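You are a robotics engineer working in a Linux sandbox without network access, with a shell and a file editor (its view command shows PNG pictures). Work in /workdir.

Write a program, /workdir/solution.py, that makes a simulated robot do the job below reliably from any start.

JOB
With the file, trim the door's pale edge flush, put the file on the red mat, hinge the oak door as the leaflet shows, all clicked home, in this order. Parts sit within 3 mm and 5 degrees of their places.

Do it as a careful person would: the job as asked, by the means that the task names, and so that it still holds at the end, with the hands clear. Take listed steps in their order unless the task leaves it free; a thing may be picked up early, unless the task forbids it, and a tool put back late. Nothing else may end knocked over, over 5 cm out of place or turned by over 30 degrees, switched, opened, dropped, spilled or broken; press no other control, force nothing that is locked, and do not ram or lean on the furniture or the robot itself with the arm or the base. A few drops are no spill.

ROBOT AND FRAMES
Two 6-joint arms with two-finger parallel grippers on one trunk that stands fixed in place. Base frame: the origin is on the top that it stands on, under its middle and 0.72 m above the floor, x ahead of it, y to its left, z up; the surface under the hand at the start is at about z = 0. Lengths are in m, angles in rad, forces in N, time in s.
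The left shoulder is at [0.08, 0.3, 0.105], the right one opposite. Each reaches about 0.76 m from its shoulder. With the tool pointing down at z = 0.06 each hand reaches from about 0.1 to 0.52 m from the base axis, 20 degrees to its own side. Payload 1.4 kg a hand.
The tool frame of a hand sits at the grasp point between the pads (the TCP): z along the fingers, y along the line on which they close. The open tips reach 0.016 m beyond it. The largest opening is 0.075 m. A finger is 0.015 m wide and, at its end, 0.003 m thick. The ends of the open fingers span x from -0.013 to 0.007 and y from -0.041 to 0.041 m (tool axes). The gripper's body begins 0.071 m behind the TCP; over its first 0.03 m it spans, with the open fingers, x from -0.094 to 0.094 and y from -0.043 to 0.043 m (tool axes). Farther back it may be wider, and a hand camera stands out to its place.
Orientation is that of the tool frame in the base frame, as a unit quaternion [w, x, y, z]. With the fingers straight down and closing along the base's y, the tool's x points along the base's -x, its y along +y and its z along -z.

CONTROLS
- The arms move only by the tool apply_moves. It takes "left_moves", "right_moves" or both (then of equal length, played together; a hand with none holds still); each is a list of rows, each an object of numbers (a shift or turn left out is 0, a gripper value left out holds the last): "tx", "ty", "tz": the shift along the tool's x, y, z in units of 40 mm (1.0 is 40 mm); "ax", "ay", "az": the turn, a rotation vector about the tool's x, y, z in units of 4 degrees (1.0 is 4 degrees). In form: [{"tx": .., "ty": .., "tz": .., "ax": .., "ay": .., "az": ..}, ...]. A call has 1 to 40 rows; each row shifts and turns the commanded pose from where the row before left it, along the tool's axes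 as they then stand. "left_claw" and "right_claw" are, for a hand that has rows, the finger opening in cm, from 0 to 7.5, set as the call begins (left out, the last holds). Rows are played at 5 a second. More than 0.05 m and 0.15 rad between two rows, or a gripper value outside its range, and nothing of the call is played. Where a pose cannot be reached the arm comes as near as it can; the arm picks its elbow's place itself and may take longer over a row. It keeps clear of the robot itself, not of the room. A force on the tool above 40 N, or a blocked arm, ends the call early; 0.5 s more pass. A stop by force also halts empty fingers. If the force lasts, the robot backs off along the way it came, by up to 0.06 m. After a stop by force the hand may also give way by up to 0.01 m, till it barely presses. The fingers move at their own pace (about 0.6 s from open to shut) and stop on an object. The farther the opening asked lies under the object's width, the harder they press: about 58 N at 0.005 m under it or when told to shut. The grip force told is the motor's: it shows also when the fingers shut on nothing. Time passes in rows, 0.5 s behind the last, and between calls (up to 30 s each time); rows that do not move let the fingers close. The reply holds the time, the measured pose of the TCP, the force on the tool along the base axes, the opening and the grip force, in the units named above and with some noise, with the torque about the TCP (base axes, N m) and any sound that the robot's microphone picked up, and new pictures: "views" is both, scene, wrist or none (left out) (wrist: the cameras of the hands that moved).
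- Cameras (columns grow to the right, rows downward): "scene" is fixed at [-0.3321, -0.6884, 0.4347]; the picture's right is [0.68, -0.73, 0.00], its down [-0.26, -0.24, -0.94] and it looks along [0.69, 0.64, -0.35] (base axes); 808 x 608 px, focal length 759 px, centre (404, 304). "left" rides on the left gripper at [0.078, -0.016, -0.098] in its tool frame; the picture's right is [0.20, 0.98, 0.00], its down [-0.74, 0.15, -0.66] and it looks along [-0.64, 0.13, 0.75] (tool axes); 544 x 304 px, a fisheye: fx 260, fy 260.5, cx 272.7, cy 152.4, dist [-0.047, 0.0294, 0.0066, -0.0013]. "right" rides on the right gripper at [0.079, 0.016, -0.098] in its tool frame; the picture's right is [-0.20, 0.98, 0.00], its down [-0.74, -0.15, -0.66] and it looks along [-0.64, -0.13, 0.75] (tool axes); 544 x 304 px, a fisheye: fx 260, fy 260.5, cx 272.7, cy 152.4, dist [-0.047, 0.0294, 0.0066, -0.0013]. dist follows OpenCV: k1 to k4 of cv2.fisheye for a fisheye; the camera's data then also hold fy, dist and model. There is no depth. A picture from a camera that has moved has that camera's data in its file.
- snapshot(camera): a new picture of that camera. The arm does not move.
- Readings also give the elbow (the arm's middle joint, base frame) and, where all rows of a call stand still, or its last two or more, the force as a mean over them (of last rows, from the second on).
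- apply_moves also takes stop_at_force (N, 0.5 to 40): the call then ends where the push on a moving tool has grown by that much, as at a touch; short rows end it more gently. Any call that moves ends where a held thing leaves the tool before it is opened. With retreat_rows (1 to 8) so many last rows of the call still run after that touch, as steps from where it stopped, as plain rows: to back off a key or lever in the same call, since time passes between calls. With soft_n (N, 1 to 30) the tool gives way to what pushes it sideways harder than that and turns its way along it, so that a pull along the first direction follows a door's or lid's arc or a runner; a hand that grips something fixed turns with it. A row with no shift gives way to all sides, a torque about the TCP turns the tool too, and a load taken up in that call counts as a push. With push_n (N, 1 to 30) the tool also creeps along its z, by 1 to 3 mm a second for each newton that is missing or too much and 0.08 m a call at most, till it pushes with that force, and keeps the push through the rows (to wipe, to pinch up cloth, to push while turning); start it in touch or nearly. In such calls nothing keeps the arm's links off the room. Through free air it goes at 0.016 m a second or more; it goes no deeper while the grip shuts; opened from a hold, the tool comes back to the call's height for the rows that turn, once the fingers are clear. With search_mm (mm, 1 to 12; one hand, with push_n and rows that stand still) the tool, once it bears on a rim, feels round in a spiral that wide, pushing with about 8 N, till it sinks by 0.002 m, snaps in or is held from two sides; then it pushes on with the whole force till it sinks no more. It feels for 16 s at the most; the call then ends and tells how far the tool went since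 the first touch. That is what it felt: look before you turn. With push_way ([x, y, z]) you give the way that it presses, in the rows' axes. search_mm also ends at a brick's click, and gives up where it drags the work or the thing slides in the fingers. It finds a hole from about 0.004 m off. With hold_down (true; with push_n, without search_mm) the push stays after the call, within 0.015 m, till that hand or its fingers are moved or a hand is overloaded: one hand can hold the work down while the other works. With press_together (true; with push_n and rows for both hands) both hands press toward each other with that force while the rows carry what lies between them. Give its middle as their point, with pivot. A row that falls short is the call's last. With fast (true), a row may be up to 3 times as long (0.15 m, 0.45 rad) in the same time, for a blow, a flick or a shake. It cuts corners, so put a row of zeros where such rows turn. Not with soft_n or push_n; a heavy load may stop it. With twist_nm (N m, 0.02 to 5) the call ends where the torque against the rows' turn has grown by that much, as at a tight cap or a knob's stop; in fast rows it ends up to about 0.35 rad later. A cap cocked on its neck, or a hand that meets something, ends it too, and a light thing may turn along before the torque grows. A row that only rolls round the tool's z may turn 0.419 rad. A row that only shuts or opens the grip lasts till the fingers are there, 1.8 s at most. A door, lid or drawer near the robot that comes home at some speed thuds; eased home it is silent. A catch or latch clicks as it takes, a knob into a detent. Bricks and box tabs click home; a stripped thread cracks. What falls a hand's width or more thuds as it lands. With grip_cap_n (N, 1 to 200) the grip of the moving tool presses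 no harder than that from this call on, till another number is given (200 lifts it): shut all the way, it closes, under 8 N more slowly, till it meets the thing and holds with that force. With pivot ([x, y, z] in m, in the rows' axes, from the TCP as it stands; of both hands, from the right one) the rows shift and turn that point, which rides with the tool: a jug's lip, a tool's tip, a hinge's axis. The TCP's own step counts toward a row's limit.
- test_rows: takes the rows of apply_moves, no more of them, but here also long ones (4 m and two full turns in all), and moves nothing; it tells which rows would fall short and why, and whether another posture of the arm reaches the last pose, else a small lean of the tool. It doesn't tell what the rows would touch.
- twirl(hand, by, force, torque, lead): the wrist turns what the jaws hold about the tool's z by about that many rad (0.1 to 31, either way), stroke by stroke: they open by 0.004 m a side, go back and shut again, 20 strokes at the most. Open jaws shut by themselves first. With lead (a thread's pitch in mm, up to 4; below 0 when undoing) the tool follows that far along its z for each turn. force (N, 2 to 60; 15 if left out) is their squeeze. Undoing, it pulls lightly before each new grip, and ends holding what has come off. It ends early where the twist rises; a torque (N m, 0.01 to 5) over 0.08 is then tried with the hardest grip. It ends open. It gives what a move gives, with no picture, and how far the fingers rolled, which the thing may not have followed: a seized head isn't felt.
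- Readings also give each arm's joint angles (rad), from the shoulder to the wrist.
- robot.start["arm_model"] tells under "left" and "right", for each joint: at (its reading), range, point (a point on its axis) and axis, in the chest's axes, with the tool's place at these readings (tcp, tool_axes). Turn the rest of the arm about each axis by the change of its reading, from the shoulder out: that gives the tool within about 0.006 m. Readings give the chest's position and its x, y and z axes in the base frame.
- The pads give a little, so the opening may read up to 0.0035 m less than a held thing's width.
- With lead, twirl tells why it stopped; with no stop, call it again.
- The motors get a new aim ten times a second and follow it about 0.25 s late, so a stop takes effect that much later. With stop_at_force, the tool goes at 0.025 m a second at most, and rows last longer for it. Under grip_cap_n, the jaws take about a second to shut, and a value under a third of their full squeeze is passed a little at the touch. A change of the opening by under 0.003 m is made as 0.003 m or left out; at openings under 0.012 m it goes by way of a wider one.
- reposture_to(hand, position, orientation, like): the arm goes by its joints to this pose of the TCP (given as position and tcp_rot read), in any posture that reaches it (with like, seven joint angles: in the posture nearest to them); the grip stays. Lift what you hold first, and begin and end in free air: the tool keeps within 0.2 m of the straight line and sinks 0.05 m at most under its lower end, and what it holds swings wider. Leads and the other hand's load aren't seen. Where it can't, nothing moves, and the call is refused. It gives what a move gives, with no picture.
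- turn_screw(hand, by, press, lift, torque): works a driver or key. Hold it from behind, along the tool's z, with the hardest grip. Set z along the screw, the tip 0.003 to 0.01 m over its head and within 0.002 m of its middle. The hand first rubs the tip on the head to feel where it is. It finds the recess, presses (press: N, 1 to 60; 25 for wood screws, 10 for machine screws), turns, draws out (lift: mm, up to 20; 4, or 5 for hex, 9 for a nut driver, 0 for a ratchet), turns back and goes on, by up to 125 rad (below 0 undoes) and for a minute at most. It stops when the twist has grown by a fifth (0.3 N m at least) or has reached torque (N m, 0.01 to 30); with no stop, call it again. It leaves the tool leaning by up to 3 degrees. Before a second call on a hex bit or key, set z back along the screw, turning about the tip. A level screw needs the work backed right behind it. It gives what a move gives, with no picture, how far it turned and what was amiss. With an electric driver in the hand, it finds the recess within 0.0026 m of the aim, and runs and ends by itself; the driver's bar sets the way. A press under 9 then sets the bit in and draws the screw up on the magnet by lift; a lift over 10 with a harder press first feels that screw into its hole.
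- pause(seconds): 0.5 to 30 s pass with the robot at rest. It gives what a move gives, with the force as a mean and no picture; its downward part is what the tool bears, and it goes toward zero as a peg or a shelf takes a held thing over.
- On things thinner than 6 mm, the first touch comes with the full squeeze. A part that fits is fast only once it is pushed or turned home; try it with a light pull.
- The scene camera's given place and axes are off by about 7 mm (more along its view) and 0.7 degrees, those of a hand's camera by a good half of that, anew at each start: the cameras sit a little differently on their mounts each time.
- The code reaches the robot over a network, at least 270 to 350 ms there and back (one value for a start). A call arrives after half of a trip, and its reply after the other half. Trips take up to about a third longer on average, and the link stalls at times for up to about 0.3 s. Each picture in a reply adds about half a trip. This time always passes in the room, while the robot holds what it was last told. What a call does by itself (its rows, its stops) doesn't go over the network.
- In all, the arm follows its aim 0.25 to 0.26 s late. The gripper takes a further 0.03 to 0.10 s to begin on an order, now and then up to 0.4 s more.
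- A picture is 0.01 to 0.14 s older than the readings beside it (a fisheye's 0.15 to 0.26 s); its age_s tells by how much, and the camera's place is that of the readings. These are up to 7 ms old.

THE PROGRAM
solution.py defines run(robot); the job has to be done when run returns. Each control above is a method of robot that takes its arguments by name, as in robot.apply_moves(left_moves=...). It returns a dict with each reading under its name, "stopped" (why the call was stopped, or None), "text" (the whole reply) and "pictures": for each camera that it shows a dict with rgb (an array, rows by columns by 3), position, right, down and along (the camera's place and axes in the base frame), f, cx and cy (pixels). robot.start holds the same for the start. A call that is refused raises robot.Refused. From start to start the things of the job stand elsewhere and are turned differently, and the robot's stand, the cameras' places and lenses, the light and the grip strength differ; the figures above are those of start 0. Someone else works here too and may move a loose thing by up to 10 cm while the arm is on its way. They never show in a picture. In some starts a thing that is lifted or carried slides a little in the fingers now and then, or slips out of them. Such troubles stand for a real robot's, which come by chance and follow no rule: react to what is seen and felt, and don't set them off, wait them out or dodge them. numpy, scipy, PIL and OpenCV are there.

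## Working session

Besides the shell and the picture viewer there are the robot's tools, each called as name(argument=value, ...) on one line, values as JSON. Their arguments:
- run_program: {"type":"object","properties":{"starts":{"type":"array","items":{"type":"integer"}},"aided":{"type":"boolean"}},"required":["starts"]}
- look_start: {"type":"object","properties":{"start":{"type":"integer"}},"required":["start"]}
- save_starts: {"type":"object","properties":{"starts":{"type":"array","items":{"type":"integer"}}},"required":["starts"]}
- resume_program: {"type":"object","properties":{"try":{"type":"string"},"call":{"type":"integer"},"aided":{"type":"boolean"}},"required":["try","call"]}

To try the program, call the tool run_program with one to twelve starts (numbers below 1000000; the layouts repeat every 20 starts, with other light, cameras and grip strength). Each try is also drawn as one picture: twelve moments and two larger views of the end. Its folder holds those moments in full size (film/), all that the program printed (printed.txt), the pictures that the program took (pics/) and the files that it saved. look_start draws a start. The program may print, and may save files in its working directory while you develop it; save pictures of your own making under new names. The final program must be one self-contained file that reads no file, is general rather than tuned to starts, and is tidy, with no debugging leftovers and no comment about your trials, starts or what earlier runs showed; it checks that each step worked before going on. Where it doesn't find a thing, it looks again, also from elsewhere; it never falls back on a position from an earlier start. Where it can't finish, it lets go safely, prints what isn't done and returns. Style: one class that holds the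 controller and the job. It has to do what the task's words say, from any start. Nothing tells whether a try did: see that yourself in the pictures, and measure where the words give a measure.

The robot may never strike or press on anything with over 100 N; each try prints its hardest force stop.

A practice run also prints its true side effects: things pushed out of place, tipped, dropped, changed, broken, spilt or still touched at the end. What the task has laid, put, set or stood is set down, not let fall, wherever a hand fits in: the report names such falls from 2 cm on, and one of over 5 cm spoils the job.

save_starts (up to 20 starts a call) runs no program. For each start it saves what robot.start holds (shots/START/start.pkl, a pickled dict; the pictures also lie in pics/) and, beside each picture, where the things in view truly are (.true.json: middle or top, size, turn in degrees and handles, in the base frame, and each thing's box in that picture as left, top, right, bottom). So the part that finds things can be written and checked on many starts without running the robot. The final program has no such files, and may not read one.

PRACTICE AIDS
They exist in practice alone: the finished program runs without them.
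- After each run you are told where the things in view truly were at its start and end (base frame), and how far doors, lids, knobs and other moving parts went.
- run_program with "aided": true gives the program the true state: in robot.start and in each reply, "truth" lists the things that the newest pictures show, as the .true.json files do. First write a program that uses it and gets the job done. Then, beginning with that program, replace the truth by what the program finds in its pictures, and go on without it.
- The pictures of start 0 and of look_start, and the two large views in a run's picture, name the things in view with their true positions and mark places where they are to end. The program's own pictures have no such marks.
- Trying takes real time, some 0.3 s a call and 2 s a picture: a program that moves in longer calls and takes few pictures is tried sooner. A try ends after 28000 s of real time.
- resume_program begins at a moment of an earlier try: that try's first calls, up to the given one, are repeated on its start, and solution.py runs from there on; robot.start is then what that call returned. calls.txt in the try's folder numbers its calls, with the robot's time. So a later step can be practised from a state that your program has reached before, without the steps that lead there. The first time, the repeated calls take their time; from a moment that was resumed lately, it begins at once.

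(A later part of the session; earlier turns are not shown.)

```bash
cd /workdir/dev/src; cat 00_head.py 10_geometry.py 30_shapes.py
```

```text
"""Files the oak door's edge band flush, puts the file back and fits hinges, pins and covers.

All places are in the board's frame: its origin lies on the table under the board's middle,
x points away from the robot and y to its left. Lengths are in m.
"""
import re
from types import SimpleNamespace as Record

import cv2
import numpy as np
from scipy.spatial.transform import Rotation

HANDS = ("left", "right")
EX, EY, EZ = np.eye(3)
ROW_UNITS = np.repeat([0.04, np.radians(4)], 3)

# The job board and what is fixed on it.
BOARD_HALF, BOARD_TOP = (0.175, 0.43), 0.018
MAT_Y, MAT_HALF, MAT_TOP = -0.305, (0.17, 0.118), 0.0205
DOOR_X, DOOR_HALF, DOOR_TOP = -0.05, (0.1, 0.15), 0.05
CUP_X, CUP_Y, CUP_RADIUS = 0.0275, 0.085, 0.0176
HOLE_X, HOLE_Y, HOLE_RADIUS = 0.018, 0.024, 0.00255
HOLDERS = {"hinge": ((-0.12, 0.235), (-0.12, 0.335)),
           "pin": ((0, 0.21), (0, 0.255), (0, 0.3), (0, 0.345)),
           "cover": ((0.075, 0.235), (0.075, 0.285))}
BOARD_BOX = ((-0.175, -0.43, 0), (0.175, 0.43, BOARD_TOP))
DOOR_BOX = ((-0.15, -0.15, 0.032), (0.05, 0.15, DOOR_TOP))
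EDGE_X = DOOR_X - DOOR_HALF[0]

# Where the hands look for loose things: first, and then if something is still missing.
NEAR_SPOTS = ((-0.2, -0.04), (-0.2, 0.15), (-0.2, 0.33), (-0.12, 0.46), (0.04, 0.46), (-0.04, 0.28))
FAR_SPOTS = ((0.08, 0.3), (0.06, 0.58), (-0.12, 0.58), (-0.3, 0.14), (-0.07, 0.08), (0.1, 0.08), (0.1, -0.12),
             (-0.07, -0.12), (-0.22, -0.2), (-0.05, -0.32), (-0.2, -0.45))

# Level places where a part can be set down to take it anew.
RESTING_SPOTS = ((-0.09, 0.09), (-0.09, 0), (-0.09, -0.09), (-0.04, 0.04), (-0.055, 0.2), (-0.05, 0.29), (-0.045, 0.385),
                 (0.05, 0.385), (-0.125, 0.285))

# Maps of heights cover this part of the table, a cell for each millimetre.
MAP_CORNER, MAP_SIZE = np.array([-0.55, -0.75]), (1000, 1600)

# On a hinge, from its cup's middle at the flange's underside: the flange's top and the cover's slot.
FLANGE_TOP, SLOT_X, ARM_TOP = 0.003, 0.0392, 0.022

# The leaflet's parts in their order, and where they sit, from the middle of a cup in the door's top.
SEATS = {"hinge": [(0, 0, 0)], "pin": [(HOLE_X - CUP_X, y, FLANGE_TOP) for y in (-HOLE_Y, HOLE_Y)],
         "cover": [(SLOT_X, 0, ARM_TOP)]}

# On the file, from its middle towards its tip: where it is held, and where its weight acts.
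FILE_GRIP, FILE_BALANCE = -0.045, -0.035

# For each kind of thing: its weight (N), how deep it must have sunk to count as in its hole, and the
# pushes that bring it home (N). A cover sits beyond the door's edge, where a harder push would tip the door.
WEIGHTS = {"file": 2.2, "hinge": 0.5, "pin": 0.0, "cover": 0.0}
SUNK = {"hinge": 0.005, "pin": 0.0018, "cover": 0.003}
PUSHES = {"pin": (18, 22, 26), "cover": (15, 18, 20.5)}

# Grips that cost this much or more serve only to carry a part to a better place.
ROUGH = 2

# The gripper in the tool frame: sections (z, x from, x to, thickness) of a finger, the corner of
# the fingertips that the hand's camera sees, and the point about which a held thing turns.
FINGER = ((0.016, -0.003, 0.006, 0.003), (-0.005, -0.02, 0.006, 0.008), (-0.043, -0.054, 0.006, 0.027),
          (-0.072, -0.085, 0.006, 0.016))
TIP, PINCH = np.array([0.006, 0.0, 0.016]), np.array([0.0, 0.0, 0.011])

# Balls (x, y, z, radius) which the robot keeps apart: on its left half in the base frame, and on the left
# hand and on one of its shut fingers in the tool frame.
BODY_BALLS = np.array([(62, 300, 101, 62), (68, 374, 41, 33), (67, 224, 42, 35), (54, 301, 48, 49), (12, 7, 34, 38),
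                       (10, 8, 89, 19), (-48, -19, 161, 50), (-32, 81, 268, 2)]) / 1000
HAND_BALLS = np.array([(93, -24, -66, 0), (89, -18, -111, 15), (-44, 0, -145, 34), (-49, 0, -183, 36), (-61, 32, -235, 35),
                       (-32, 1, -79, 45), (-1, 43, -76, 5), (-1, -39, -79, 3), (-70, 13, -80, 30), (-75, -25, -77, 23)]) / 1000
FINGER_BALLS = np.array([(-2, -1, 8, 13), (1, 8, -29, 12), (-39, -6, -55, 36), (-84, 17, -61, 14), (0, 19, -58, 12)]) / 1000

# How much wider than a part the fingers open, and the ways in which a held part can shift and turn.
FINGER_ROOM, IN_FINGERS = 0.009, np.array([1, 0, 1, 0, 1, 0])

# The joints: the masses that they carry (kg), their motors' stiffness (N m / rad), the sag of the middle
# four that readings miss (rad / N m), how far friction lets them trail their aim, and half the first one's play.
LINK_MASSES = np.array([1.47, 0.98, 0.47, 0.4, 0.6])
STIFFNESS = np.array([80.0, 80.0, 80.0, 10.0, 10.0, 10.0])
SAG = np.array([0.001, 0.0027, 0.014, 0.03])
TRAIL = np.radians([0.17, 0.47, 0.42, 0.22, 0.25, 0.25])
PLAY = np.radians(0.12)


# ---------------------------------------------------------------------- geometry
# These take single vectors and poses (4 x 4 matrices) or whole arrays of them.


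def turn(vector):
    """Rotation matrix of a rotation vector."""
    vector = np.asarray(vector, float)
    return Rotation.from_rotvec(vector.reshape(-1, 3)).as_matrix().reshape(vector.shape + (3,))


def turn_about(axis, degrees):
    return turn(np.radians(degrees)[..., None] * np.asarray(axis))


def turn_vector(matrix):
    return Rotation.from_matrix(matrix.reshape(-1, 3, 3)).as_rotvec().reshape(matrix.shape[:-1])


def length(vector):
    return np.linalg.norm(vector, axis=-1)


def unit(vector):
    return np.asarray(vector) / (length(vector)[..., None] + 1e-12)


def wrapped(angle):
    return (angle + np.pi) % (2 * np.pi) - np.pi


def pose(position=(0, 0, 0), rotation=np.eye(3)):
    matrix = np.zeros(np.broadcast_shapes(np.shape(position)[:-1], rotation.shape[:-2]) + (4, 4))
    matrix[..., :3, :3], matrix[..., :3, 3], matrix[..., 3, 3] = rotation, position, 1
    return matrix


def inverse(frame):
    back = np.swapaxes(frame[..., :3, :3], -1, -2)
    return pose(-(back @ frame[..., :3, 3:])[..., 0], back)


def apply(frame, points):
    points = np.asarray(points)
    if points.ndim == 1:
        return frame[..., :3, :3] @ points + frame[..., :3, 3]
    return points @ np.swapaxes(frame[..., :3, :3], -1, -2) + frame[..., None, :3, 3]


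def nudged(frame, twist):
    """The frame shifted by twist[:3] and turned about its own origin by twist[3:]."""
    return pose(frame[..., :3, 3] + twist[..., :3], turn(twist[..., 3:]) @ frame[..., :3, :3])


def shifted(frame, shift):
    return pose(frame[..., :3, 3] + shift, frame[..., :3, :3])


def twist_between(first, second):
    rotation = second[..., :3, :3] @ np.swapaxes(first[..., :3, :3], -1, -2)
    return np.concatenate([second[..., :3, 3] - first[..., :3, 3], turn_vector(rotation)], -1)


def squared_up(axes):
    left, _, right = np.linalg.svd(np.asarray(axes, float))
    return left @ right


def heading(frame):
    """The way of a frame's x axis, seen from above (degrees)."""
    return np.degrees(np.arctan2(frame[..., 1, 0], frame[..., 0, 0]))


def tool_pose(position, yaw=0.0, pitch=0.0):
    """Fingers down, the camera looking along yaw, then leant forward by pitch (degrees)."""
    return pose(position, turn_about(EZ, yaw) @ turn_about(-EY, pitch) @ np.diag([-1.0, 1.0, -1.0]))


def backed_off(tool, distance):
    """The tool raised as steeply as the planes of its fingers allow."""
    closing = tool[..., :3, 1]
    return shifted(tool, distance * unit(EZ - closing[..., 2:] * closing))


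def combinations(*choices):
    """A flat array for each list of choices; together they run through all combinations."""
    return [grid.ravel() for grid in np.meshgrid(*choices, indexing="ij")]


def plane_grid(xs, ys, height):
    return np.stack(np.broadcast_arrays(xs[:, None], ys[None, :], height), -1)


def line(first, second, step):
    """Points and tangents along a straight edge."""
    first, second = np.array(first, float), np.array(second, float)
    count = max(1, round(length(second - first) / step))
    share = (np.arange(count) + 0.5) / count
    return first + share[:, None] * (second - first), np.tile(unit(second - first), (count, 1))


def ring(middle, radius, count):
    """Points and tangents round a level circle."""
    angle = np.arange(count) * 2 * np.pi / count
    return (np.asarray(middle) + radius * np.c_[np.cos(angle), np.sin(angle), 0 * angle],
            np.c_[-np.sin(angle), np.cos(angle), 0 * angle])


def box_entry(eye, rays, low, high):
    """After how many ray lengths each ray from eye enters the box; infinite where it passes by."""
    with np.errstate(all="ignore"):
        first, second = (np.array(low) - eye) / rays, (np.array(high) - eye) / rays
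    enter, leave = np.minimum(first, second).max(-1), np.maximum(first, second).min(-1)
    return np.where((enter < leave) & (leave > 0), enter, np.inf)


# ---------------------------------------------------------------------- the shapes of things


def rectangle(x_from, x_to, half_width):
    return [(x_to, half_width), (x_from, half_width), (x_from, -half_width), (x_to, -half_width)]


def circle(radius, x=0.0, count=20):
    return ring((x, 0, 0), radius, count)[0][:, :2]


def prism(outline, low, high, shade=0, axes=np.eye(3)):
    """A convex solid along the third of axes; its shade is 1 if it is pale, -1 if it is dark and 0 if it mirrors."""
    bottom, top = (np.c_[outline, np.full(len(outline), z)] @ axes for z in (low, high))
    normals = np.vstack([unit(np.cross(np.roll(top, -1, 0) - top, axes[2])), axes[2], -axes[2]])
    edges = [line(rim[i - 1], rim[i], 0.002) for rim in (bottom, top) for i in range(len(rim))]
    rims = sum(len(points) for points, _ in edges)
    edges += [line(first, second, 0.002) for first, second in zip(bottom, top)]
    points, tangents = (np.vstack(part) for part in zip(*edges))
    return Record(normals=normals, offsets=(normals * np.vstack([top, top[0], bottom[0]])).sum(1),
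                  points=points, tangents=tangents, corners=np.vstack([bottom, top]), shade=shade,
                  sharp=(np.arange(len(points)) < rims) | (len(outline) < 12))


def front_of(solids, points, way):
    """For sight lines through points, along way to the eye: how far ahead the nearest surface is, and its shade."""
    ahead, shade = np.full(len(points), -np.inf), np.zeros(len(points))
    for solid in solids:
        slopes = solid.normals @ way + 1e-12
        steps = (solid.offsets - points @ solid.normals.T) / slopes
        enter, leave = steps[:, slopes < 0].max(1), steps[:, slopes > 0].min(1)
        nearer = (enter < leave) & (leave > ahead)
        ahead[nearer], shade[nearer] = leave[nearer], solid.shade
    return ahead, shade


def edge_table(solids, count, middle, radius):
    """For each way of looking, in steps of 10 degrees, count points within radius of middle on the edges that show.

    A row holds the point, the way across the edge to its paler side, the length that it stands
    for (mm), and whether the paler side is known.
    """
    points, tangents = np.vstack([s.points for s in solids]), np.vstack([s.tangents for s in solids])
    near = length(points - middle) <= radius
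    points, tangents, sharp = points[near], tangents[near], np.concatenate([solid.sharp for solid in solids])[near]
    table = np.zeros((19, 36, count, 8), np.float32)
    for row, column in np.ndindex(19, 36):
        way = turn_about(EZ, 10.0 * column) @ turn_about(EY, 10.0 * row + 0.1) @ EZ
        across = np.cross(tangents, way)
        (first, shade), (second, other) = (front_of(solids, points + side * 1e-4 * unit(across), way) for side in (1, -1))
        rim = np.minimum(first, second) < -0.01
        shown = (np.maximum(first, second) < np.where(sharp, 0.0008, 0.002)) & (sharp | rim)
        weights = 2 * length(across) * shown * np.where(rim | (shade != other), 1, np.where(shade < 0, 0.15, 0.6))
        picked = np.searchsorted(np.cumsum(weights), (np.arange(count) + 0.5) / count * weights.sum())
        table[row, column] = np.c_[points, unit(across) * np.where(shade < other, -1, 1)[:, None],
                                   np.full(len(points), weights.sum() / count), shade != other][picked]
    return table


def make_grips(choices, turns):
    """Tool poses, with their widths and costs, on a part that looks the same in so many turns about z.

    A choice gives the line that the fingers close on, the width, the point between the pads, how far
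    the tips reach beyond it and stand back from it, and a cost; the tool may be at any angle round that line.
    """
    frames = []
    for closing, _, middle, (depth, back), _ in choices:
        along = np.eye(3)[np.flatnonzero(closing == 0)[-1]]
        angles = np.arange(0.0, 360 / turns if abs(closing[2]) == 1 else 360, 4.0)
        rotations = turn_about(closing, angles) @ np.c_[np.cross(closing, along), closing, along]
        frames.append(pose(middle, rotations) @ pose((0.3 * depth - 0.0015 + back, 0, depth - TIP[2])))
    widths, costs = (np.repeat([choice[i] for choice in choices], [len(some) for some in frames]) for i in (1, 4))
    return Record(frames=np.concatenate(frames), widths=widths, costs=costs)


def make_shape(name, solids, count, rests, turns, grips, focus=None):
    """A kind of thing, which looks the same in so many turns about z.

    The keys of rests are the angles about x in which it can lie, the values the cost of leaving it so on its way.
    Focus is the middle and radius of the piece that is sought in pictures, if that is not all of it.
    """
    corners, costs = np.vstack([solid.corners for solid in solids]), list(rests.values())
    rests, twins = turn_about(EX, np.array(list(rests), float)), turn_about(EZ, np.arange(turns) * 360.0 / turns)
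    middle, radius = focus or ((corners.min(0) + corners.max(0)) / 2, length(np.ptp(corners, axis=0)) / 2)
    return Record(name=name, solids=solids, table=edge_table(solids, count, middle, radius), corners=corners,
                  outline=np.vstack([corners] + [solid.points[::6] for solid in solids]),
                  middle=middle, radius=radius,
                  rests=rests, rest_costs=costs, ups=(rests[:, 2] @ twins).reshape(-1, 3), twins=pose(rotation=twins),
                  grips=make_grips(grips, turns))


def make_shapes():
    """Each part's origin lies on the face that it is seated with."""
    flange = [(0.018, 0.017), (-0.001, 0.032), (-0.0185, 0.032), (-0.0185, -0.032), (-0.001, -0.032), (0.018, -0.017)]
    hinge = [prism(circle(0.017), -0.011, 0), prism(flange, 0, 0.0026),
             prism(rectangle(-0.0128, 0.011, 0.0104), 0.0026, FLANGE_TOP, -1),
             prism(rectangle(-0.0036, 0.0085, 0.006), FLANGE_TOP, 0.0126),
             prism(rectangle(0.0085, 0.069, 0.0075), 0.008, ARM_TOP - 0.0002),
             prism(rectangle(SLOT_X - 0.0102, SLOT_X + 0.0105, 0.003), ARM_TOP - 0.0002, ARM_TOP),
             prism(circle(0.0035, 0.0635, 12), ARM_TOP - 0.0002, ARM_TOP)]
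    hinge_grips = [(closing, 0.015, (x, 0, 0.016), (0.005, 0), cost)
                   for closing in (EY, -EY) for x, cost in ((0.017, 0), (0.024, 0.4), (0.034, 1.5))]
    pin = [prism(circle(0.0065), 0, 0.0095, 1), prism(circle(0.0022, count=12), -0.0117, 0, 1)]
< truncated lines 305-309 >
... -32.0, -16.0, 16.0, 32.0, 50.0)]
    cover = [prism(rectangle(-0.0182, 0.0182, 0.0079), 0, 0.0073, -1),
             prism(rectangle(-0.01, 0.01, 0.0025), -0.0061, 0, -1)]
    cover_grips = [(closing, width, (0, 0, z), (depth, 0), cost + more)
                   for closing, width, cost in ((EY, 0.016, 0), (EX, 0.037, ROUGH))
                   for z, depth, more in ((0.0042, 0.0024, 0), (0.0053, 0.0013, 0.5))]
    cover_grips += [(EX, 0.037, (0, y, 0.0045), (0.0015, 0.0035), 3.5) for y in (-0.004, 0, 0.004)]
    cover_grips += [(closing, 0.0135, (0, 0, 0.0006), (0.002, 0), 3.5) for closing in (EZ, -EZ)]
    along_x = np.array([EY, EZ, EX])
    blade = [(0.1885, 0.0118), (-0.06, 0.0118), (-0.0746, 0.005), (-0.0746, -0.005), (-0.06, -0.0118), (0.1885, -0.0118)]
    file = [prism(blade, -0.0027, 0.0027), prism(circle(0.0073, count=12), -0.086, -0.0746, 1, along_x),
            prism(circle(0.0105, count=12), -0.14, -0.086, -1, along_x),
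            prism(circle(0.011, count=12), -0.1885, -0.14, -1, along_x)]
    file_grips = [(closing, 0.025, (FILE_GRIP, 0, 0), (0.0055, 0), 0) for closing in (EY, -EY)]
    return {"file": make_shape("file", file, 100, {0: 2}, 1, file_grips, (-0.078 * EX, 0.028)),
            "hinge": make_shape("hinge", hinge, 160, {0: 2}, 1, hinge_grips),
            "pin": make_shape("pin", pin, 50, {0: 2, 90: 2, 180: 2}, 24, pin_grips),
            "cover": make_shape("cover", cover, 64, {0: 2, 41: 5, 90: 2, 180: 2}, 2, cover_grips)}


def make_gripper():
    """Points on the outside of the shut gripper, the side (1, -1 or 0) to which each one opens, and the room it needs."""
    levels = np.array([16, 13, 10, 6, 1, -5, -13, -22, -32, -43, -57, -72]) / 1000
    z, share, outer, side = combinations(levels, (0, 0.5, 1), (0, 1), (1, -1))
    table = np.array(FINGER)[::-1].T
    back, front, thick = (np.interp(z, table[0], column) for column in table[1:])
    body = np.c_[tuple(combinations((-0.097, -0.06, -0.025, 0.014), (-0.047, 0, 0.047), (-0.068, -0.1)))]
    wrist = np.c_[tuple(combinations((-0.085, -0.005), (-0.04, 0.04), (-0.15, -0.22)))]
    ways = unit(np.c_[tuple(combinations(*[(-1, 0, 1)] * 3))])
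    camera = 0.022 * ways + (0.078, 0, -0.098) + 0.016 * np.sign(ways) * EY
    points = np.vstack([np.c_[back + share * (front - back), side * outer * thick, z], body, wrist, camera])
    return Record(points=points, sides=np.r_[side, np.zeros(len(points) - len(side))],
                  margins=0.04 * np.clip(TIP[2] - 0.01 - points[:, 2] + 0.5 * np.abs(points[:, 0]), 0, None))


def map_cells(points):
    return (points[..., 1::-1] - MAP_CORNER[::-1]) * 1000


def height_under(heights, points):
    cells = np.clip(np.rint(map_cells(points)).astype(np.int32), 0, (MAP_SIZE[1] - 1, MAP_SIZE[0] - 1))
    return heights[cells[..., 1], cells[..., 0]]


def draw_level(heights, outline, height, middle=(0, 0)):
    cells = np.rint(map_cells(np.add(outline, middle)) * 16).astype(np.int32)
    cv2.fillConvexPoly(heights, cv2.convexHull(cells), height, shift=4)


def make_floor():
    """The heights of table, board and door. Holes are drawn wide, so that their parts fit in with ease."""
    floor = np.zeros(MAP_SIZE, np.float32)
    draw_level(floor, rectangle(-BOARD_HALF[0], *BOARD_HALF), BOARD_TOP)
    draw_level(floor, rectangle(-MAT_HALF[0], *MAT_HALF), MAT_TOP, (0, MAT_Y))
    for x, y in zip(*combinations((-0.1, 0.1), (-0.15, 0.15))):
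        draw_level(floor, rectangle(-0.016, 0.016, 0.016), 0.041, (DOOR_X + x, y))
    draw_level(floor, rectangle(-DOOR_HALF[0], *DOOR_HALF), DOOR_TOP, (DOOR_X, 0))
    for y in (CUP_Y, -CUP_Y):
        draw_level(floor, circle(CUP_RADIUS + 0.002), 0.038, (CUP_X, y))
    for middle in HOLDERS["hinge"]:
        draw_level(floor, circle(CUP_RADIUS + 0.002), 0.006, middle)
        draw_level(floor, rectangle(0.053, 0.063, 0.005), 0.026, middle)
    for middle in HOLDERS["pin"]:
        draw_level(floor, circle(0.004), 0.005, middle)
    for middle in HOLDERS["cover"]:
        draw_level(floor, rectangle(-0.012, 0.012, 0.004), 0.011, middle)
    return floor


def widened(heights, cells):
    return cv2.dilate(heights, cv2.getStructuringElement(cv2.MORPH_ELLIPSE, (2 * cells + 1,) * 2))


def gap_under(heights, points):
    return (points[..., 2] - height_under(heights, points)).min(-1)


def dropped(shape, frames, floor):
    """The part's poses, raised or lowered until it touches the floor."""
    return shifted(frames, -gap_under(floor, apply(frames, shape.corners))[..., None] * EZ)


def laid_file(shape, spot, yaw, floor):
    """The pose in which the file comes to rest over spot."""
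    frames = pose(spot, turn_about(EZ, yaw) @ turn_about(EY, np.arange(-20, 20, 0.25)))
    frames = shifted(frames, -gap_under(floor, apply(frames, shape.outline))[:, None] * EZ)
    return frames[apply(frames, FILE_BALANCE * EX)[:, 2].argmin()]


def filing_contact(yaw):
    """The point of the blade, just beyond the fingers, that bears on the door's edge."""
    ahead = 0.006 + (0.004 + 0.003 * np.abs(np.sin(np.radians(yaw)))) / np.cos(np.radians(yaw))
    return np.stack(np.broadcast_arrays(FILE_GRIP + ahead, -0.0125 * np.sign(yaw), -0.003), -1)


def filing_pose(y, yaw):
    """The file with its tip a little raised, on the edge at y or as near to that as it can go without running off."""
    last = DOOR_HALF[1] - 0.022
    edge = np.stack(np.broadcast_arrays(EDGE_X, np.sign(yaw) * np.minimum(np.sign(yaw) * y, last), DOOR_TOP), -1)
    tilt = np.minimum(3.5, 5 * np.cos(np.radians(yaw)))
    return pose(edge, turn_about(EZ, yaw) @ turn_about(EY, -tilt)) @ pose(-filing_contact(yaw))


# ---------------------------------------------------------------------- fitting shapes to pictures


def make_window(view, spot, radius, boxes=(BOARD_BOX, DOOR_BOX)):
    """What a view shows round spot, as a plain camera would see it: edge maps at three blurs.

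    A map holds the way to the paler side, as long as the edge is sure, and how far the sight reaches.
    """
    eye, focal = view.frame[:3, 3], 300.0
    along = unit(spot - eye)
    right = unit(np.cross(view.frame[:3, 1], along))
    frame = pose(eye, np.c_[right, np.cross(along, right), along])
    half = int(min(focal * radius / length(spot - eye), 160)) + 6
    steps = np.arange(-half, half + 1) / focal
    rays = plane_grid(steps, steps, 1.0).transpose(1, 0, 2) @ frame[:3, :3].T
    pixels = project(view, eye + rays)
    colours = sample(view.rgb, pixels, mode=cv2.INTER_CUBIC).astype(np.float32)
    light = cv2.GaussianBlur(colours, (0, 0), 5) + 12
    reach = np.min([box_entry(eye, rays, *box) for box in boxes], 0).clip(0, 2) + 0.001 if boxes else 2
    free = 1 - cv2.dilate(sample(view.gripper, pixels, 1, cv2.INTER_NEAREST), np.ones((5, 5), np.uint8))
    maps = []
    for blur in (3.0, 1.7, 0.9):
        smooth = cv2.GaussianBlur(colours, (0, 0), blur)
        slope = (cv2.Scharr(smooth, -1, 1, 0) + 1j * cv2.Scharr(smooth, -1, 0, 1)) * (blur + 1) / 16 / light
        way = np.sqrt((slope ** 2).mean(-1))
        way *= np.where((way * slope[..., 2].conj()).real < 0, -1, 1) * free
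        way /= cv2.dilate(np.abs(way), np.ones((int(3 * blur) | 3,) * 2, np.uint8)) + 0.05
        maps.append(np.dstack([way.real, way.imag, reach * free]).astype(np.float32))
    return Record(back=inverse(frame), focal=focal, half=half, maps=maps, colours=colours)


def edge_match(shape, window, frames, level):
    """For each pose of the part: the length of its edges that the window confirms, and of those in sight (mm)."""
    local = (window.back @ frames).astype(np.float32)
    way = unit(-(apply(local, shape.middle)[:, None] @ local[:, :3, :3])[:, 0])
    rows = shape.table[np.rint(np.degrees(np.arccos(way[:, 2].clip(-1, 1))) / 10).astype(int),
                       np.rint(np.degrees(np.arctan2(way[:, 1], way[:, 0])) / 10).astype(int) % 36]
    rows = rows[:, ::1 if level else 2]
    points, across = apply(local, rows[..., :3]), rows[..., 3:6] @ local[:, :2, :3].transpose(0, 2, 1)
    found = sample(window.maps[level], points[..., :2] * (window.focal / points[..., 2:]) + window.half)
    along = found[..., 0] * across[..., 0] + found[..., 1] * across[..., 1]
    along = np.where(rows[..., 7] > 0, np.maximum(along, 0), np.abs(along))
    weights = rows[..., 6] * (points[..., 2] < found[..., 2]) * (1 if level else 2)
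    return (weights * along ** 3 / (found[..., 0] ** 2 + found[..., 1] ** 2 + 1e-6)).sum(1), weights.sum(1)


def fit_score(shape, windows, frames, level):
    return sum(np.dot((1, -0.3), edge_match(shape, window, frames, level)) for window in windows)


def best_turn(shape, view, pivot, axis, frame, angles, boxes=()):
    """The one of the angles (degrees) about axis through pivot that suits the view best, that pose and its share."""
    frames = pose(pivot, turn_about(axis, angles)) @ shifted(frame, -pivot)
    middles = apply(frames, shape.middle)
    windows = [make_window(view, middles.mean(0), shape.radius + length(np.ptp(middles, axis=0)) / 2, boxes)]
    best = np.argmax(sum(fit_score(shape, windows, frames, level) for level in (1, 2)) - 0.3 * np.abs(angles).clip(0, 30))
    return angles[best], frames[best], fit_score(shape, windows, frames[[best]], 2)[0] / shape.table[..., 6].sum(-1).mean()


def rest_cost(shape, frames, floor):
    """Counts against poses that sink into the floor, float over it, lean or are upside down."""
    gap = gap_under(floor, apply(frames, shape.corners)) * 1000
    lean = np.degrees(np.arccos((frames[:, 2, :3] @ shape.ups.T).max(1).clip(-1, 1)))
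    faults = 2 * np.clip(-gap - 1, 0, 8) + np.clip(gap - 1, 0, 6) + np.minimum(lean / 3, 3) + 2 * (frames[:, 2, 2] < -0.9)
    return shape.radius * 80 * faults


def fit_shape(shape, windows, frames, cost, random, freedom=np.ones(6), stages=((0, 40), (1, 14), (2, 5), (2, 2))):
    """Climbs from the best of these poses to the one that suits the windows; returns it and its score."""
    for stage, (level, keep) in enumerate(stages):
        scores = fit_score(shape, windows, frames, level) - cost(frames)
        best = np.argsort(-scores)[:keep]
        frames, scores, brood = frames[best], scores[best], 160 // len(best) + 4
        for _ in range(8):
            sizes = 0.003 * 0.55 ** stage * random.uniform(0.3, 1, (len(frames), brood, 1)) ** 2
            twists = random.normal(size=(len(frames), brood, 6)) * sizes * np.repeat([1, 1.2 / shape.radius], 3)
            twists[:, ::2] *= (1, 1, 0, 0, 0, 1)
            middles = frames @ pose(shape.middle)
            tried = (nudged(middles[:, None], twists * freedom) @ pose(-shape.middle)).reshape(-1, 4, 4)
            results = (fit_score(shape, windows, tried, level) - cost(tried)).reshape(-1, brood)
            better = results.max(1) > scores
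            frames[better] = tried[np.arange(len(frames)) * brood + results.argmax(1)][better]
            scores = np.maximum(scores, results.max(1))
    return frames[scores.argmax()], scores.max()


def rest_guesses(shape, rest, spot, spread, count, floor, random):
    """Poses in which the part might lie within spread of spot."""
    leans = random.normal(size=(count, 3)) * (0.28, 0.28, 0) * (random.random((count, 1)) < 0.5)
    rotations = turn_about(EZ, random.uniform(0, 360, count)) @ turn(leans) @ rest
    middles = spot + random.uniform(-spread, spread, (count, 3))
    return dropped(shape, pose(middles - rotations @ shape.middle, rotations), floor)


def levelled(shape, frame):
    """A fitted pose without the small lean that a fit leaves; a round part's y axis is laid level."""
    if len(shape.twins) > 2:
        side = unit(np.cross(frame[:3, 2], EZ + 1e-5 * EX))
        frame = pose(frame[:3, 3], np.c_[np.cross(side, frame[:3, 2]), side, frame[:3, 2]])
    ups = shape.ups @ frame[:3, :3].T
    lean = np.cross(ups[ups[:, 2].argmax()], EZ)
    if length(lean) > 0.003 / (shape.radius + 0.004):
        return frame
    return nudged(frame @ pose(shape.middle), np.r_[0, 0, 0, lean]) @ pose(-shape.middle)


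def in_sight(view, spots):
    """Whether neither the gripper nor the board hides these spots from the view."""
    eye, spots = view.frame[:3, 3], np.asarray(spots)
    hidden = sample(view.gripper, project(view, spots).reshape((1, 1, 2) if spots.ndim == 1 else (len(spots), -1, 2)),
                    1, cv2.INTER_NEAREST).reshape(spots.shape[:-1])
    return (hidden == 0) & unblocked(eye, spots)


def unblocked(eyes, spots):
    return np.minimum(box_entry(eyes, spots - eyes, *BOARD_BOX), box_entry(eyes, spots - eyes, *DOOR_BOX)) > 1


def grid_colours(view, grid):
    """The logarithms of the colours that the view shows on a grid, and where it shows them."""
    colours = np.log(cv2.GaussianBlur(sample(view.smooth, project(view, grid)), (0, 0), 1.1) + 12)
    return colours, in_sight(view, grid) & (length(grid - view.frame[:3, 3]) < 0.42)


def file_marks(view, grid):
    """How much darker, and how much greyer, than both its sides each point of the grid is; and whether it shows."""
    colours, seen = grid_colours(view, grid)
    disc = cv2.getStructuringElement(cv2.MORPH_ELLIPSE, (19, 19))
    marks = [cv2.morphologyEx(image * seen, cv2.MORPH_BLACKHAT, disc)
             for image in (colours[..., 0], colours[..., 0] - colours[..., 2])]
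    return np.dstack([marks[0].clip(0, 1), (2 * marks[1]).clip(0, 1), np.ones(seen.shape, np.float32)]) * seen[..., None]


def ridge_heights(view, ys):
    """How much a pale line stands out along the door's near edge at each of ys, and whether the view can tell."""
    edge, steps = np.stack(np.broadcast_arrays(EDGE_X, ys, DOOR_TOP), 1), np.arange(-0.0035, 0.0061, 0.0005)
    sight = unit(edge - view.frame[:3, 3])
    grid = edge[:, None] + steps[:, None] * unit(np.cross(sight, EY))[:, None]
    light = np.log(cv2.blur(sample(view.smooth, project(view, grid))[..., 1], (1, 5)) + 8)
    before, behind = np.minimum.accumulate(light, 1), np.minimum.accumulate(light[:, ::-1], 1)[:, ::-1]
    free = in_sight(view, grid - 0.01 * sight[:, None]).all(1) & (sight[:, 0] > 0.27)
    return (light - np.maximum(before, behind))[:, 4:-5].max(1), cv2.erode(np.uint8(free), np.ones((9, 1)))[:, 0] > 0


def blobs(view, grid, shade):
    """Small pale or dark patches on the grid that are less brown than wood, as (strength, spot)."""
    colours, seen = grid_colours(view, grid)
    image = shade * (colours[..., 2] if shade > 0 else colours.mean(2))
    around = np.maximum(*(cv2.morphologyEx(image, cv2.MORPH_OPEN, np.ones(size)) for size in ((27, 1), (1, 27))))
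    if seen.sum() < 100:
        return []
    brown = colours[..., 0] - colours[..., 2]
    neutral = np.clip((max(np.percentile(brown[seen], 90), 0.45) - brown - 0.06) / 0.1, 0, 1)
    strength = cv2.GaussianBlur((image - around) * neutral * cv2.erode(np.uint8(seen), None), (0, 0), 2 - shade / 2)
    peaks = (strength == cv2.dilate(strength, np.ones((9, 9)))) & (strength > 0.08)
    return list(zip(strength[peaks], grid[peaks]))
```

```bash
cd /workdir/dev/src; cat 40_arms.py 45_moves.py 47_room.py
```

```text
class DoorJob:
    """The controller of both arms and the job that they do."""

    def __init__(self, robot):
        self.robot = robot
        self.reading = robot.start
        self.random = np.random.default_rng(0)
        self.board = np.eye(4)
        self.arms = {hand: self.make_arm(hand) for hand in HANDS}
        for hand, arm in self.arms.items():
            arm.aim = self.read_joints(hand)
        self.shapes, self.gripper, self.floor = make_shapes(), make_gripper(), make_floor()
        self.file_place = laid_file(self.shapes["file"], (0, MAT_Y, 0), 30.0, self.floor)
        self.parts, self.shunned, self.clicked = [], [], False

    # ------------------------------------------------------------------ the arms

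    def make_arm(self, hand):
        """An arm's nominal chain with all joints at zero, and the errors that pictures will tell.

        They are: its base's shift (3), joint offsets (6), joint sag (4), the camera's turn (3), its base's lean (2).
        """
        start = self.robot.start
        model, used = start["arm_model"][hand], [0, 1, 3, 4, 5, 6]
        chest = pose(start["chest position"], squared_up(np.array(start["chest axes"]).T))
        spread = np.r_[0.02, 0.02, 0.002, [0.03, 0.02, 0.03, 0.03, 0.03, 0.03], 0.4 * SAG, [0.007] * 3, 0.005, 0.008]
        arm = Record(used=used, limits=np.array(model["range"])[used],
                     points=apply(chest, np.array(model["point"])[used]),
                     axes=unit(np.array(model["axis"])[used]) @ chest[:3, :3].T,
                     tool=chest @ pose(model["tcp"], squared_up(np.array(model["tool_axes"]).T)),
                     mount=inverse(self.read_pose(hand)) @ make_view(start["pictures"][hand]).frame,
                     errors=np.r_[np.zeros(9), SAG, np.zeros(4), -0.015], doubt=np.diag(spread ** 2),
                     local=np.eye(4), play=0.0, strain=0.0, side=None, tips=[], sighted=False, parked=False, held=None)
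        arm.tool, arm.points, arm.axes = self.chain(arm, -np.array(model["at"])[used])
        return arm

    def read_pose(self, hand):
        w, x, y, z = self.reading[hand + "_tcp_rot"]
        return pose(self.reading[hand + "_position"], Rotation.from_quat([x, y, z, w]).as_matrix())

    def read_joints(self, hand):
        """The joint angles, sharpened by the tool's pose, which is told more finely."""
        arm = self.arms[hand]
        joints = np.array(self.reading[hand + "_joint angles"])[arm.used]
        tool, points, axes = self.chain(arm, joints)
        slopes = np.vstack([np.cross(axes, tool[:3, 3] - points).T / 1e-4, axes.T / 1e-3, np.eye(6) / 1e-3])
        miss = twist_between(tool, self.read_pose(hand)) / np.repeat([1e-4, 1e-3], 3)
        return joints + np.linalg.lstsq(slopes, np.r_[miss, np.zeros(6)], rcond=None)[0]

    def opening(self, hand):
        return self.reading[hand + "_grip_width"]

    @staticmethod
    def chain(arm, joints):
        """The tool's pose and the joints' points and axes in the base frame."""
        rotations = turn(arm.axes * joints[..., None])
        frames = pose(arm.points - (rotations @ arm.points[..., None])[..., 0], rotations)
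        for i in range(1, 6):
            frames[..., i, :, :] = frames[..., i - 1, :, :] @ frames[..., i, :, :]
        points, axes = ((frames[..., :3, :3] @ vectors[..., None])[..., 0] for vectors in (arm.points, arm.axes))
        return frames[..., 5, :, :] @ arm.tool, points + frames[..., :3, 3], axes

    @staticmethod
    def unchain(arm, tool):
        """The joint angles for a tool pose in the base frame: elbow up, the wrist ahead of the base."""
        base, shoulder, elbow, hand = arm.points[:4]
        wrist = np.array([arm.points[5, 0], base[1], arm.points[5, 2]])
        motion, mirror = tool @ inverse(arm.tool), np.diag([1, np.sign(base[1]), 1])
        way = (apply(motion, wrist) - base) @ mirror
        bearing = np.arctan2(way[..., 1], way[..., 0])
        rest = turn_about(EZ, -np.degrees(bearing)) @ mirror @ motion[..., :3, :3] @ mirror
        pitch = np.arctan2(-rest[..., 0, 1], -rest[..., 2, 1]) % (2 * np.pi)
        out = np.hypot(way[..., 0], way[..., 1]) + base[0] - shoulder[0] - length(wrist - hand) * np.sin(pitch)
        up = way[..., 2] + base[2] - shoulder[2] - length(wrist - hand) * np.cos(pitch)
        upper, fore = length(elbow - shoulder), length(hand - elbow)
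        bend = np.arccos(np.clip((out ** 2 + up ** 2 - upper ** 2 - fore ** 2) / (2 * upper * fore), -1, 1))
        lean = np.arctan2(out, up) - np.arctan2(fore * np.sin(bend), upper + fore * np.cos(bend))
        bend = bend - np.arctan2(hand[0] - elbow[0], hand[2] - elbow[2])
        return np.stack([-bearing, lean, bend, pitch - lean - bend, np.arccos(np.clip(rest[..., 1, 1], -1, 1)),
                         np.arctan2(-rest[..., 1, 0], rest[..., 1, 2])], -1)

    def loads(self, arm, joints):
        """Gravity's torque on each joint."""
        tool, points, axes = self.chain(arm, joints)
        ends = np.concatenate([points[..., 2:5, :], points[..., 4:, :]], -2)
        ends[..., 4, :] += 0.04 * tool[..., :3, 2]
        carried = np.triu(np.ones((6, 5)), -1) * LINK_MASSES
        levers = carried @ (points[..., 1:, :] + ends) / 2 - carried.sum(1)[:, None] * points
        return -9.81 * (axes[..., 0] * levers[..., 1] - axes[..., 1] * levers[..., 0])

    def true_chain(self, hand, joints):
        """Like chain, but with the arm's errors, in the board's frame."""
        arm = self.arms[hand]
        bent = joints + arm.errors[3:9] + np.r_[0, arm.errors[9:13], 0] * self.loads(arm, joints)
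        tool, points, axes = self.chain(arm, bent + np.eye(6)[0] * arm.play)
        frame = self.base_frame(hand)
        return frame @ tool, apply(frame, points), axes @ frame[:3, :3].T

    def base_frame(self, hand):
        arm = self.arms[hand]
        lean = pose(arm.points[0], turn(np.r_[arm.errors[16:], 0])) @ pose(-arm.points[0])
        return shifted(inverse(self.board) @ lean, arm.errors[:3])

    def foot(self, hand):
        """Where the arm stands on the table."""
        return apply(self.base_frame(hand), self.arms[hand].points[0]) * (1, 1, 0)

    def tool(self, hand):
        """Where the tool truly is: the arm's model, and what the last picture added to it."""
        arm = self.arms[hand]
        return self.true_chain(hand, self.read_joints(hand) - arm.strain)[0] @ arm.local

    def mount(self, hand):
        arm = self.arms[hand]
        return pose(TIP, turn(arm.errors[13:16])) @ pose(-TIP) @ arm.mount

    def solve(self, hand, target, rounds=3):
        """The joint readings that bring the tool to target; slack tells whether the arm can take them."""
        arm, back = self.arms[hand], inverse(self.base_frame(hand))
        wanted = self.unchain(arm, back @ target @ inverse(arm.local))
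        joints = wanted - arm.errors[3:9]
        for _ in range(rounds):
            change = wanted - self.unchain(arm, back @ self.true_chain(hand, joints)[0])
            joints = joints + np.clip(change, -0.05, 0.05) * (wanted[..., 2:3] > 0.3)
        return joints

    def slack(self, hand, joints):
        """The angle left to the nearest joint limit, or to a stretched elbow."""
        limits = self.arms[hand].limits
        return np.minimum(np.minimum(joints - limits[:, 0], limits[:, 1] - joints).min(-1), joints[..., 2] - 0.4)

    # ------------------------------------------------------------------ moves

    def send(self, hand, aims, step, rest=0, claw=None, picture=False, **options):
        """Leads the arm's aim through these joint angles; tells whether all rows ran."""
        arm = self.arms[hand]
        poses = [self.chain(arm, arm.aim)[0]]
        for arm.aim in aims:
            twist = twist_between(poses[-1], self.chain(arm, arm.aim)[0])
            count = int(np.ceil(max(length(twist[:3]) / step, length(twist[3:]) / 0.14, 1e-6)))
            poses += list(nudged(poses[-1], np.outer(np.arange(1, count + 1) / count, twist)))
        poses = np.array(poses + poses[-1:] * rest)
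        twists = twist_between(np.eye(4), inverse(poses[:-1]) @ poses[1:])
        rows = [dict(zip(("tx", "ty", "tz", "ax", "ay", "az"), row)) for row in (twists / ROW_UNITS).round(5).tolist()]
        if claw is not None:
            options[hand + "_claw"] = float(np.clip(claw * 100, 0, 7.5))
        for first in range(0, len(rows), 40):
            views = "wrist" if picture and first + 40 >= len(rows) else "none"
            before = self.read_joints(hand)
            self.reading = self.robot.apply_moves(**{hand + "_moves": rows[first:first + 40]}, views=views, **options)
            arm.play = np.clip(arm.play + before[0] - self.read_joints(hand)[0], -PLAY, PLAY)
            self.listen(self.reading)
            short = re.search(r"\(row (\d+):.*?short by ([\d.]+) m and ([\d.]+) rad", self.reading["text"])
            if self.reading["stopped"]:
                arm.aim = self.read_joints(hand)
                return False
            if short:
                row = first + int(short[1]) - 1
                sizes = length(twists[row].reshape(2, 3))
                missed = min(np.max(np.array(short.groups()[1:], float) / (sizes + 1e-4)), 1)
                arm.aim = self.unchain(arm, poses[row] @ nudged(np.eye(4), twists[row] * (1 - missed)))
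                return False
        return True

    def listen(self, reply):
        self.clicked |= bool(re.search(r"heard:.*(snap|click)", reply["text"]))

    def torques(self, hand, joints, spot=PINCH, forces=0):
        """What the joints need to carry the held thing and to make these forces at the tool's spot."""
        held = self.arms[hand].held
        tools, points, axes = self.true_chain(hand, joints)
        forces = forces + EZ * (WEIGHTS[held.shape.name] if held else 0)
        return (np.cross(axes, apply(tools, spot)[..., None, :] - points) @ forces[..., None])[..., 0]

    def astray(self, hand):
        """After a free move: how much farther the aim lies from the joints than friction and load explain."""
        arm, joints = self.arms[hand], self.read_joints(hand)
        return arm.aim - joints - arm.side * TRAIL - self.torques(hand, joints) / STIFFNESS

    def follow(self, hand, path, step, **options):
        """Takes the arm through free air along these joint readings, leading each joint by its friction."""
        arm, here, aims = self.arms[hand], self.read_joints(hand), []
        side, rest = (0, 0) if arm.side is None else (arm.side, self.astray(hand))
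        play = arm.play
        for there in path:
            share = np.clip((there - here) / np.radians(0.1), -1, 1)
            side, play = side * (1 - abs(share)) + share, play * (1 - abs(share[0])) - share[0] * PLAY
            rest = rest * np.clip(1.3 - np.abs(there - here).max() / 0.05, 0, 1)
            aims.append(there + side * TRAIL + rest + np.eye(6)[0] * (arm.play - play))
            here = there
        done = self.send(hand, aims + self.torques(hand, np.array(path)) / STIFFNESS, step, **options)
        arm.strain, arm.side = 0.0, side if done else None
        return done

    def move(self, hand, *targets, step=0.03, **options):
        """Straight moves from target to target."""
        path = self.solve(hand, np.array(targets))
        return self.slack(hand, path).min() > 0 and self.follow(hand, path, step, **options)

    def swing(self, hand, *stations, **options):
        """A move by the joints, through the joint readings of stations."""
        path, here = [], self.read_joints(hand)
        for there in stations:
            count = int(np.ceil(max(np.abs(there - here).max() / 0.09, 1)))
            path += list(np.linspace(here, there, count + 1)[1:])
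            here = there
        return self.follow(hand, path, 0.045, **options)

    def press(self, hand, spot, targets, forces, **options):
        """A row for each tool pose and force: the joints' give makes that force at the tool's spot."""
        joints = self.solve(hand, targets)
        if self.slack(hand, joints).min() < 0:
            return False
        torques = self.torques(hand, joints, spot, forces).reshape(-1, 6)
        strains = torques * np.r_[0, SAG, 0]
        self.arms[hand].strain, self.arms[hand].side = strains[-1], None
        return self.send(hand, joints + torques / STIFFNESS + strains, 0.03, **options)

    def settle(self, hand, target, within=0.0005, tries=5):
        """Works the tool to target against the joints' friction; tells by how much it misses."""
        for attempt in range(tries + 1):
            miss = twist_between(self.tool(hand), target)
            off = max(length(miss[:3]), 0.04 * length(miss[3:]))
            if off < within or attempt == tries or not self.move(hand, target):
                return off

    # ------------------------------------------------------------------ keeping clear of things

    def room(self, without=None):
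        """Height maps of all that stands on the table: a tight and a loose one for poses, and one for routes."""
        things, tall = np.zeros_like(self.floor), np.zeros_like(self.floor)
        solids = [apply(part.pose, solid.corners) for part in self.parts for solid in part.shape.solids
                  if part is not without and part.in_hand is None]
        for corners in sorted(solids, key=lambda corners: corners[:, 2].max()):
            draw_level(things, corners[:, :2], corners[:, 2].max())
        leaflets = np.arange(MAP_SIZE[0]) / 1000 + MAP_CORNER[0] - BOARD_HALF[0] + 0.002
        tall += np.clip(2.7 * leaflets, 0, 0.3)[:, None]
        for hand in HANDS:
            draw_level(tall, rectangle(-0.035, 0.035, 0.095), 0.004, self.foot(hand)[:2])
            draw_level(tall, circle(0.051), 0.3, self.foot(hand)[:2])
        draw_level(tall, circle(0.055), 0.5, inverse(self.board)[:2, 3])
        return [np.maximum(widened(np.maximum(self.floor, things), cells), widened(tall, more))
                for cells, more in ((1, 7), (4, 10), (12, 0))]

    def gripper_points(self, tools, openings):
        openings = np.asarray(openings)[..., None, None]
        return apply(tools, self.gripper.points + openings / 2 * self.gripper.sides[:, None] * EY)

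    def elbow_room(self, hand, joints, openings):
        """How far the hand stays from the limit that the robot keeps round itself, and from the other arm."""
        arm = self.arms[hand]
        mirror = np.array([1, np.sign(arm.points[0, 1]), 1])
        balls = np.vstack([HAND_BALLS, FINGER_BALLS, FINGER_BALLS * (1, -1, 1, 1)])
        sides = np.repeat((0, 0.5, -0.5), (len(HAND_BALLS), len(FINGER_BALLS), len(FINGER_BALLS)))[:, None] * EY
        middles = apply(self.chain(arm, joints)[0], (balls[:, :3] + np.asarray(openings)[..., None, None] * sides) * mirror)
        other = middles - arm.points[0] * (1, -1, 0)
        gaps = length(other - np.minimum(other[..., 2:], 0.35) * EZ) - 0.075
        middles[..., 1] = np.abs(middles[..., 1])
        for ball in BODY_BALLS:
            gaps = np.minimum(gaps, length(middles - ball[:3]) - ball[3])
        return (gaps - balls[:, 3]).min(-1)

    def pose_costs(self, hand, tools, openings, room, margin=0.0):
        """How awkward each tool pose is; infinite where it is out of reach or has less than margin under it."""
        costs, openings = np.full(len(tools), np.inf), np.broadcast_to(openings, len(tools))
        for first in range(0, len(tools), 4000):
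            joints, raised = (self.solve(hand, shifted(tools[first:first + 4000], lift * EZ), 0) for lift in (0, 0.03))
            slack = np.minimum(self.slack(hand, joints), self.slack(hand, raised) + 0.03)
            some, joints, slack = first + np.flatnonzero(slack > 0.05), joints[slack > 0.05], slack[slack > 0.05]
            points = self.gripper_points(tools[some], openings[some]) - np.outer(self.gripper.margins, EZ)
            tight, loose = (gap_under(heights, points) - margin for heights in room[:2])
            free = self.elbow_room(hand, joints, openings[some])
            lean = np.degrees(np.arccos(-tools[some, 2, 2].clip(-1, 1)))
            cost = 0.06 / slack + (lean / 45) ** 2 + 0.15 * joints[:, 5] ** 2 + 2 * np.clip(1 - free / 0.025, 0, 1)
            cost += np.clip(-loose / 0.002, 0, 1) + np.clip(1 - tight / 0.0015, 0, 1)
            costs[some] = np.where((tight > 0) & (free > 0), cost, np.inf)
        for other, tool in self.shunned:
            apart = length(tools[:, :3, 3] - tool[:3, 3]) / 0.03 + (3 - (tools * tool)[:, :3, :3].sum((1, 2))) / 0.15
            costs += 6 * np.clip(1 - apart, 0, 1) * (other == hand)
        return costs

    def route(self, hand, stations, heights, margin):
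        """Joint readings through these stations, raised so that margin stays under the gripper and what it holds."""
        arm = self.arms[hand]
        path = np.vstack([np.linspace(first, second, int(np.abs(second - first).max() / 0.07) + 2)
                          for first, second in zip(stations, stations[1:])])
        tools = self.true_chain(hand, path)[0] @ arm.local
        points = [self.gripper_points(tools, opening) for opening in (self.opening(hand), 0.075 * (arm.held is None))]
        if arm.held is not None:
            points[1] = apply(tools @ arm.held.in_hand, arm.held.shape.outline)
        lifts = np.clip(margin - gap_under(heights, np.concatenate(points, 1)), 0, None)
        path = self.solve(hand, shifted(tools, cv2.dilate(lifts[:, None], np.ones((3, 1))) * EZ))
        ways = np.vstack([stations[0], path])
        fits = lifts.max() < 0.14 and all(room.min() > min(room[0] - 0.005, 0) for room in
                                          (self.slack(hand, ways), self.elbow_room(hand, ways, self.opening(hand)) + 0.005))
        return np.vstack([path, stations[-1]]) if fits else None

    def travel(self, hand, target, **options):
        """Takes the tool to target over all that is in its way, after the other hand has made room."""
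        other = HANDS[hand == "left"]
        if not self.arms[other].parked and not self.park(other):
            return False
        self.arms[hand].parked = False
        return self.go_over(hand, target, **options)

    def go_over(self, hand, target, **options):
        arm, heights = self.arms[hand], self.room()[2]
        arm.local = np.eye(4)
        here, there = self.read_joints(hand), self.solve(hand, target)
        middle = self.solve(hand, tool_pose(self.foot(hand) + (0.24, 0, 0.14), 0, 5))
        middle[0] = (here[0] + there[0]) / 2
        out, back = (np.r_[np.clip(0.5 * joints[0], -0.5, 0.5), joints[1:]] for joints in (here, there))
        for stations in ((here, there), (here, middle, there), (here, out, middle, back, there)):
            for margin in (0.05, 0.025, 0.008) if arm.held is None else (0.022, 0.008):
                path = self.route(hand, stations, heights, margin)
                if path is not None:
                    done = self.follow(hand, path, 0.045, rest=2, **options)
                    arm.aim = arm.aim - (0.35 * self.astray(hand) if done else 0)
                    return done
        return False

    def park(self, hand):
        side = 1 if hand == "left" else -1
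        self.arms[hand].parked = self.go_over(hand, tool_pose(self.foot(hand) + (0.2, side * 0.12, 0.18), side * 20, 5))
        return self.arms[hand].parked

    def gaze(self, hand, spot, swerve, distance, ahead=False):
        """A view of spot from about that distance; None if there is none.

        It looks about swerve degrees off the arm's own line or, with ahead, off the board's x axis.
        """
        way, eye = EX if ahead else spot - self.foot(hand), self.mount(hand)[:3, 3]
        turns, leans, scales = combinations(np.arange(-90, 91, 10.0), np.arange(-48, 41, 8.0), (1, 1.1, 1.25, 1.4))
        tools = tool_pose((0, 0, 0), np.degrees(np.arctan2(way[1], way[0])) + swerve + turns, 5 + leans)
        aims = eye + unit(TIP + 0.012 * EX - eye) * distance * scales[:, None]
        tools = shifted(tools, spot - apply(tools, aims[:, None])[:, 0])
        costs = self.pose_costs(hand, tools, 0.075, self.room(), 0.015) + np.abs(turns) / 20 + np.abs(leans) / 16 + 8 * scales
        eyes = apply(tools, eye)
        costs[~unblocked(eyes, spot + 0.002 * EZ) | ahead & (unit(spot - eyes)[:, 0] < 0.38)] = np.inf
        if np.isfinite(costs.min()) and self.travel(hand, tools[costs.argmin()], claw=0.075, picture=True):
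            return self.look(hand)
        return None

    def nearest_hands(self, spot):
        """The hands in the order in which they suit a look at spot; one that is at work comes first if it can."""
        return sorted(HANDS, key=lambda hand: length(spot - self.foot(hand)) + 0.12 * self.arms[hand].parked)

    def views_of(self, spot, swerves, distance, ahead=False):
        """Views of spot from several sides, by the first hand that gets any."""
        for hand in self.nearest_hands(spot):
            views = list(filter(None, (self.gaze(hand, spot, swerve, distance, ahead) for swerve in swerves)))
            if views:
                return views
        return []
```

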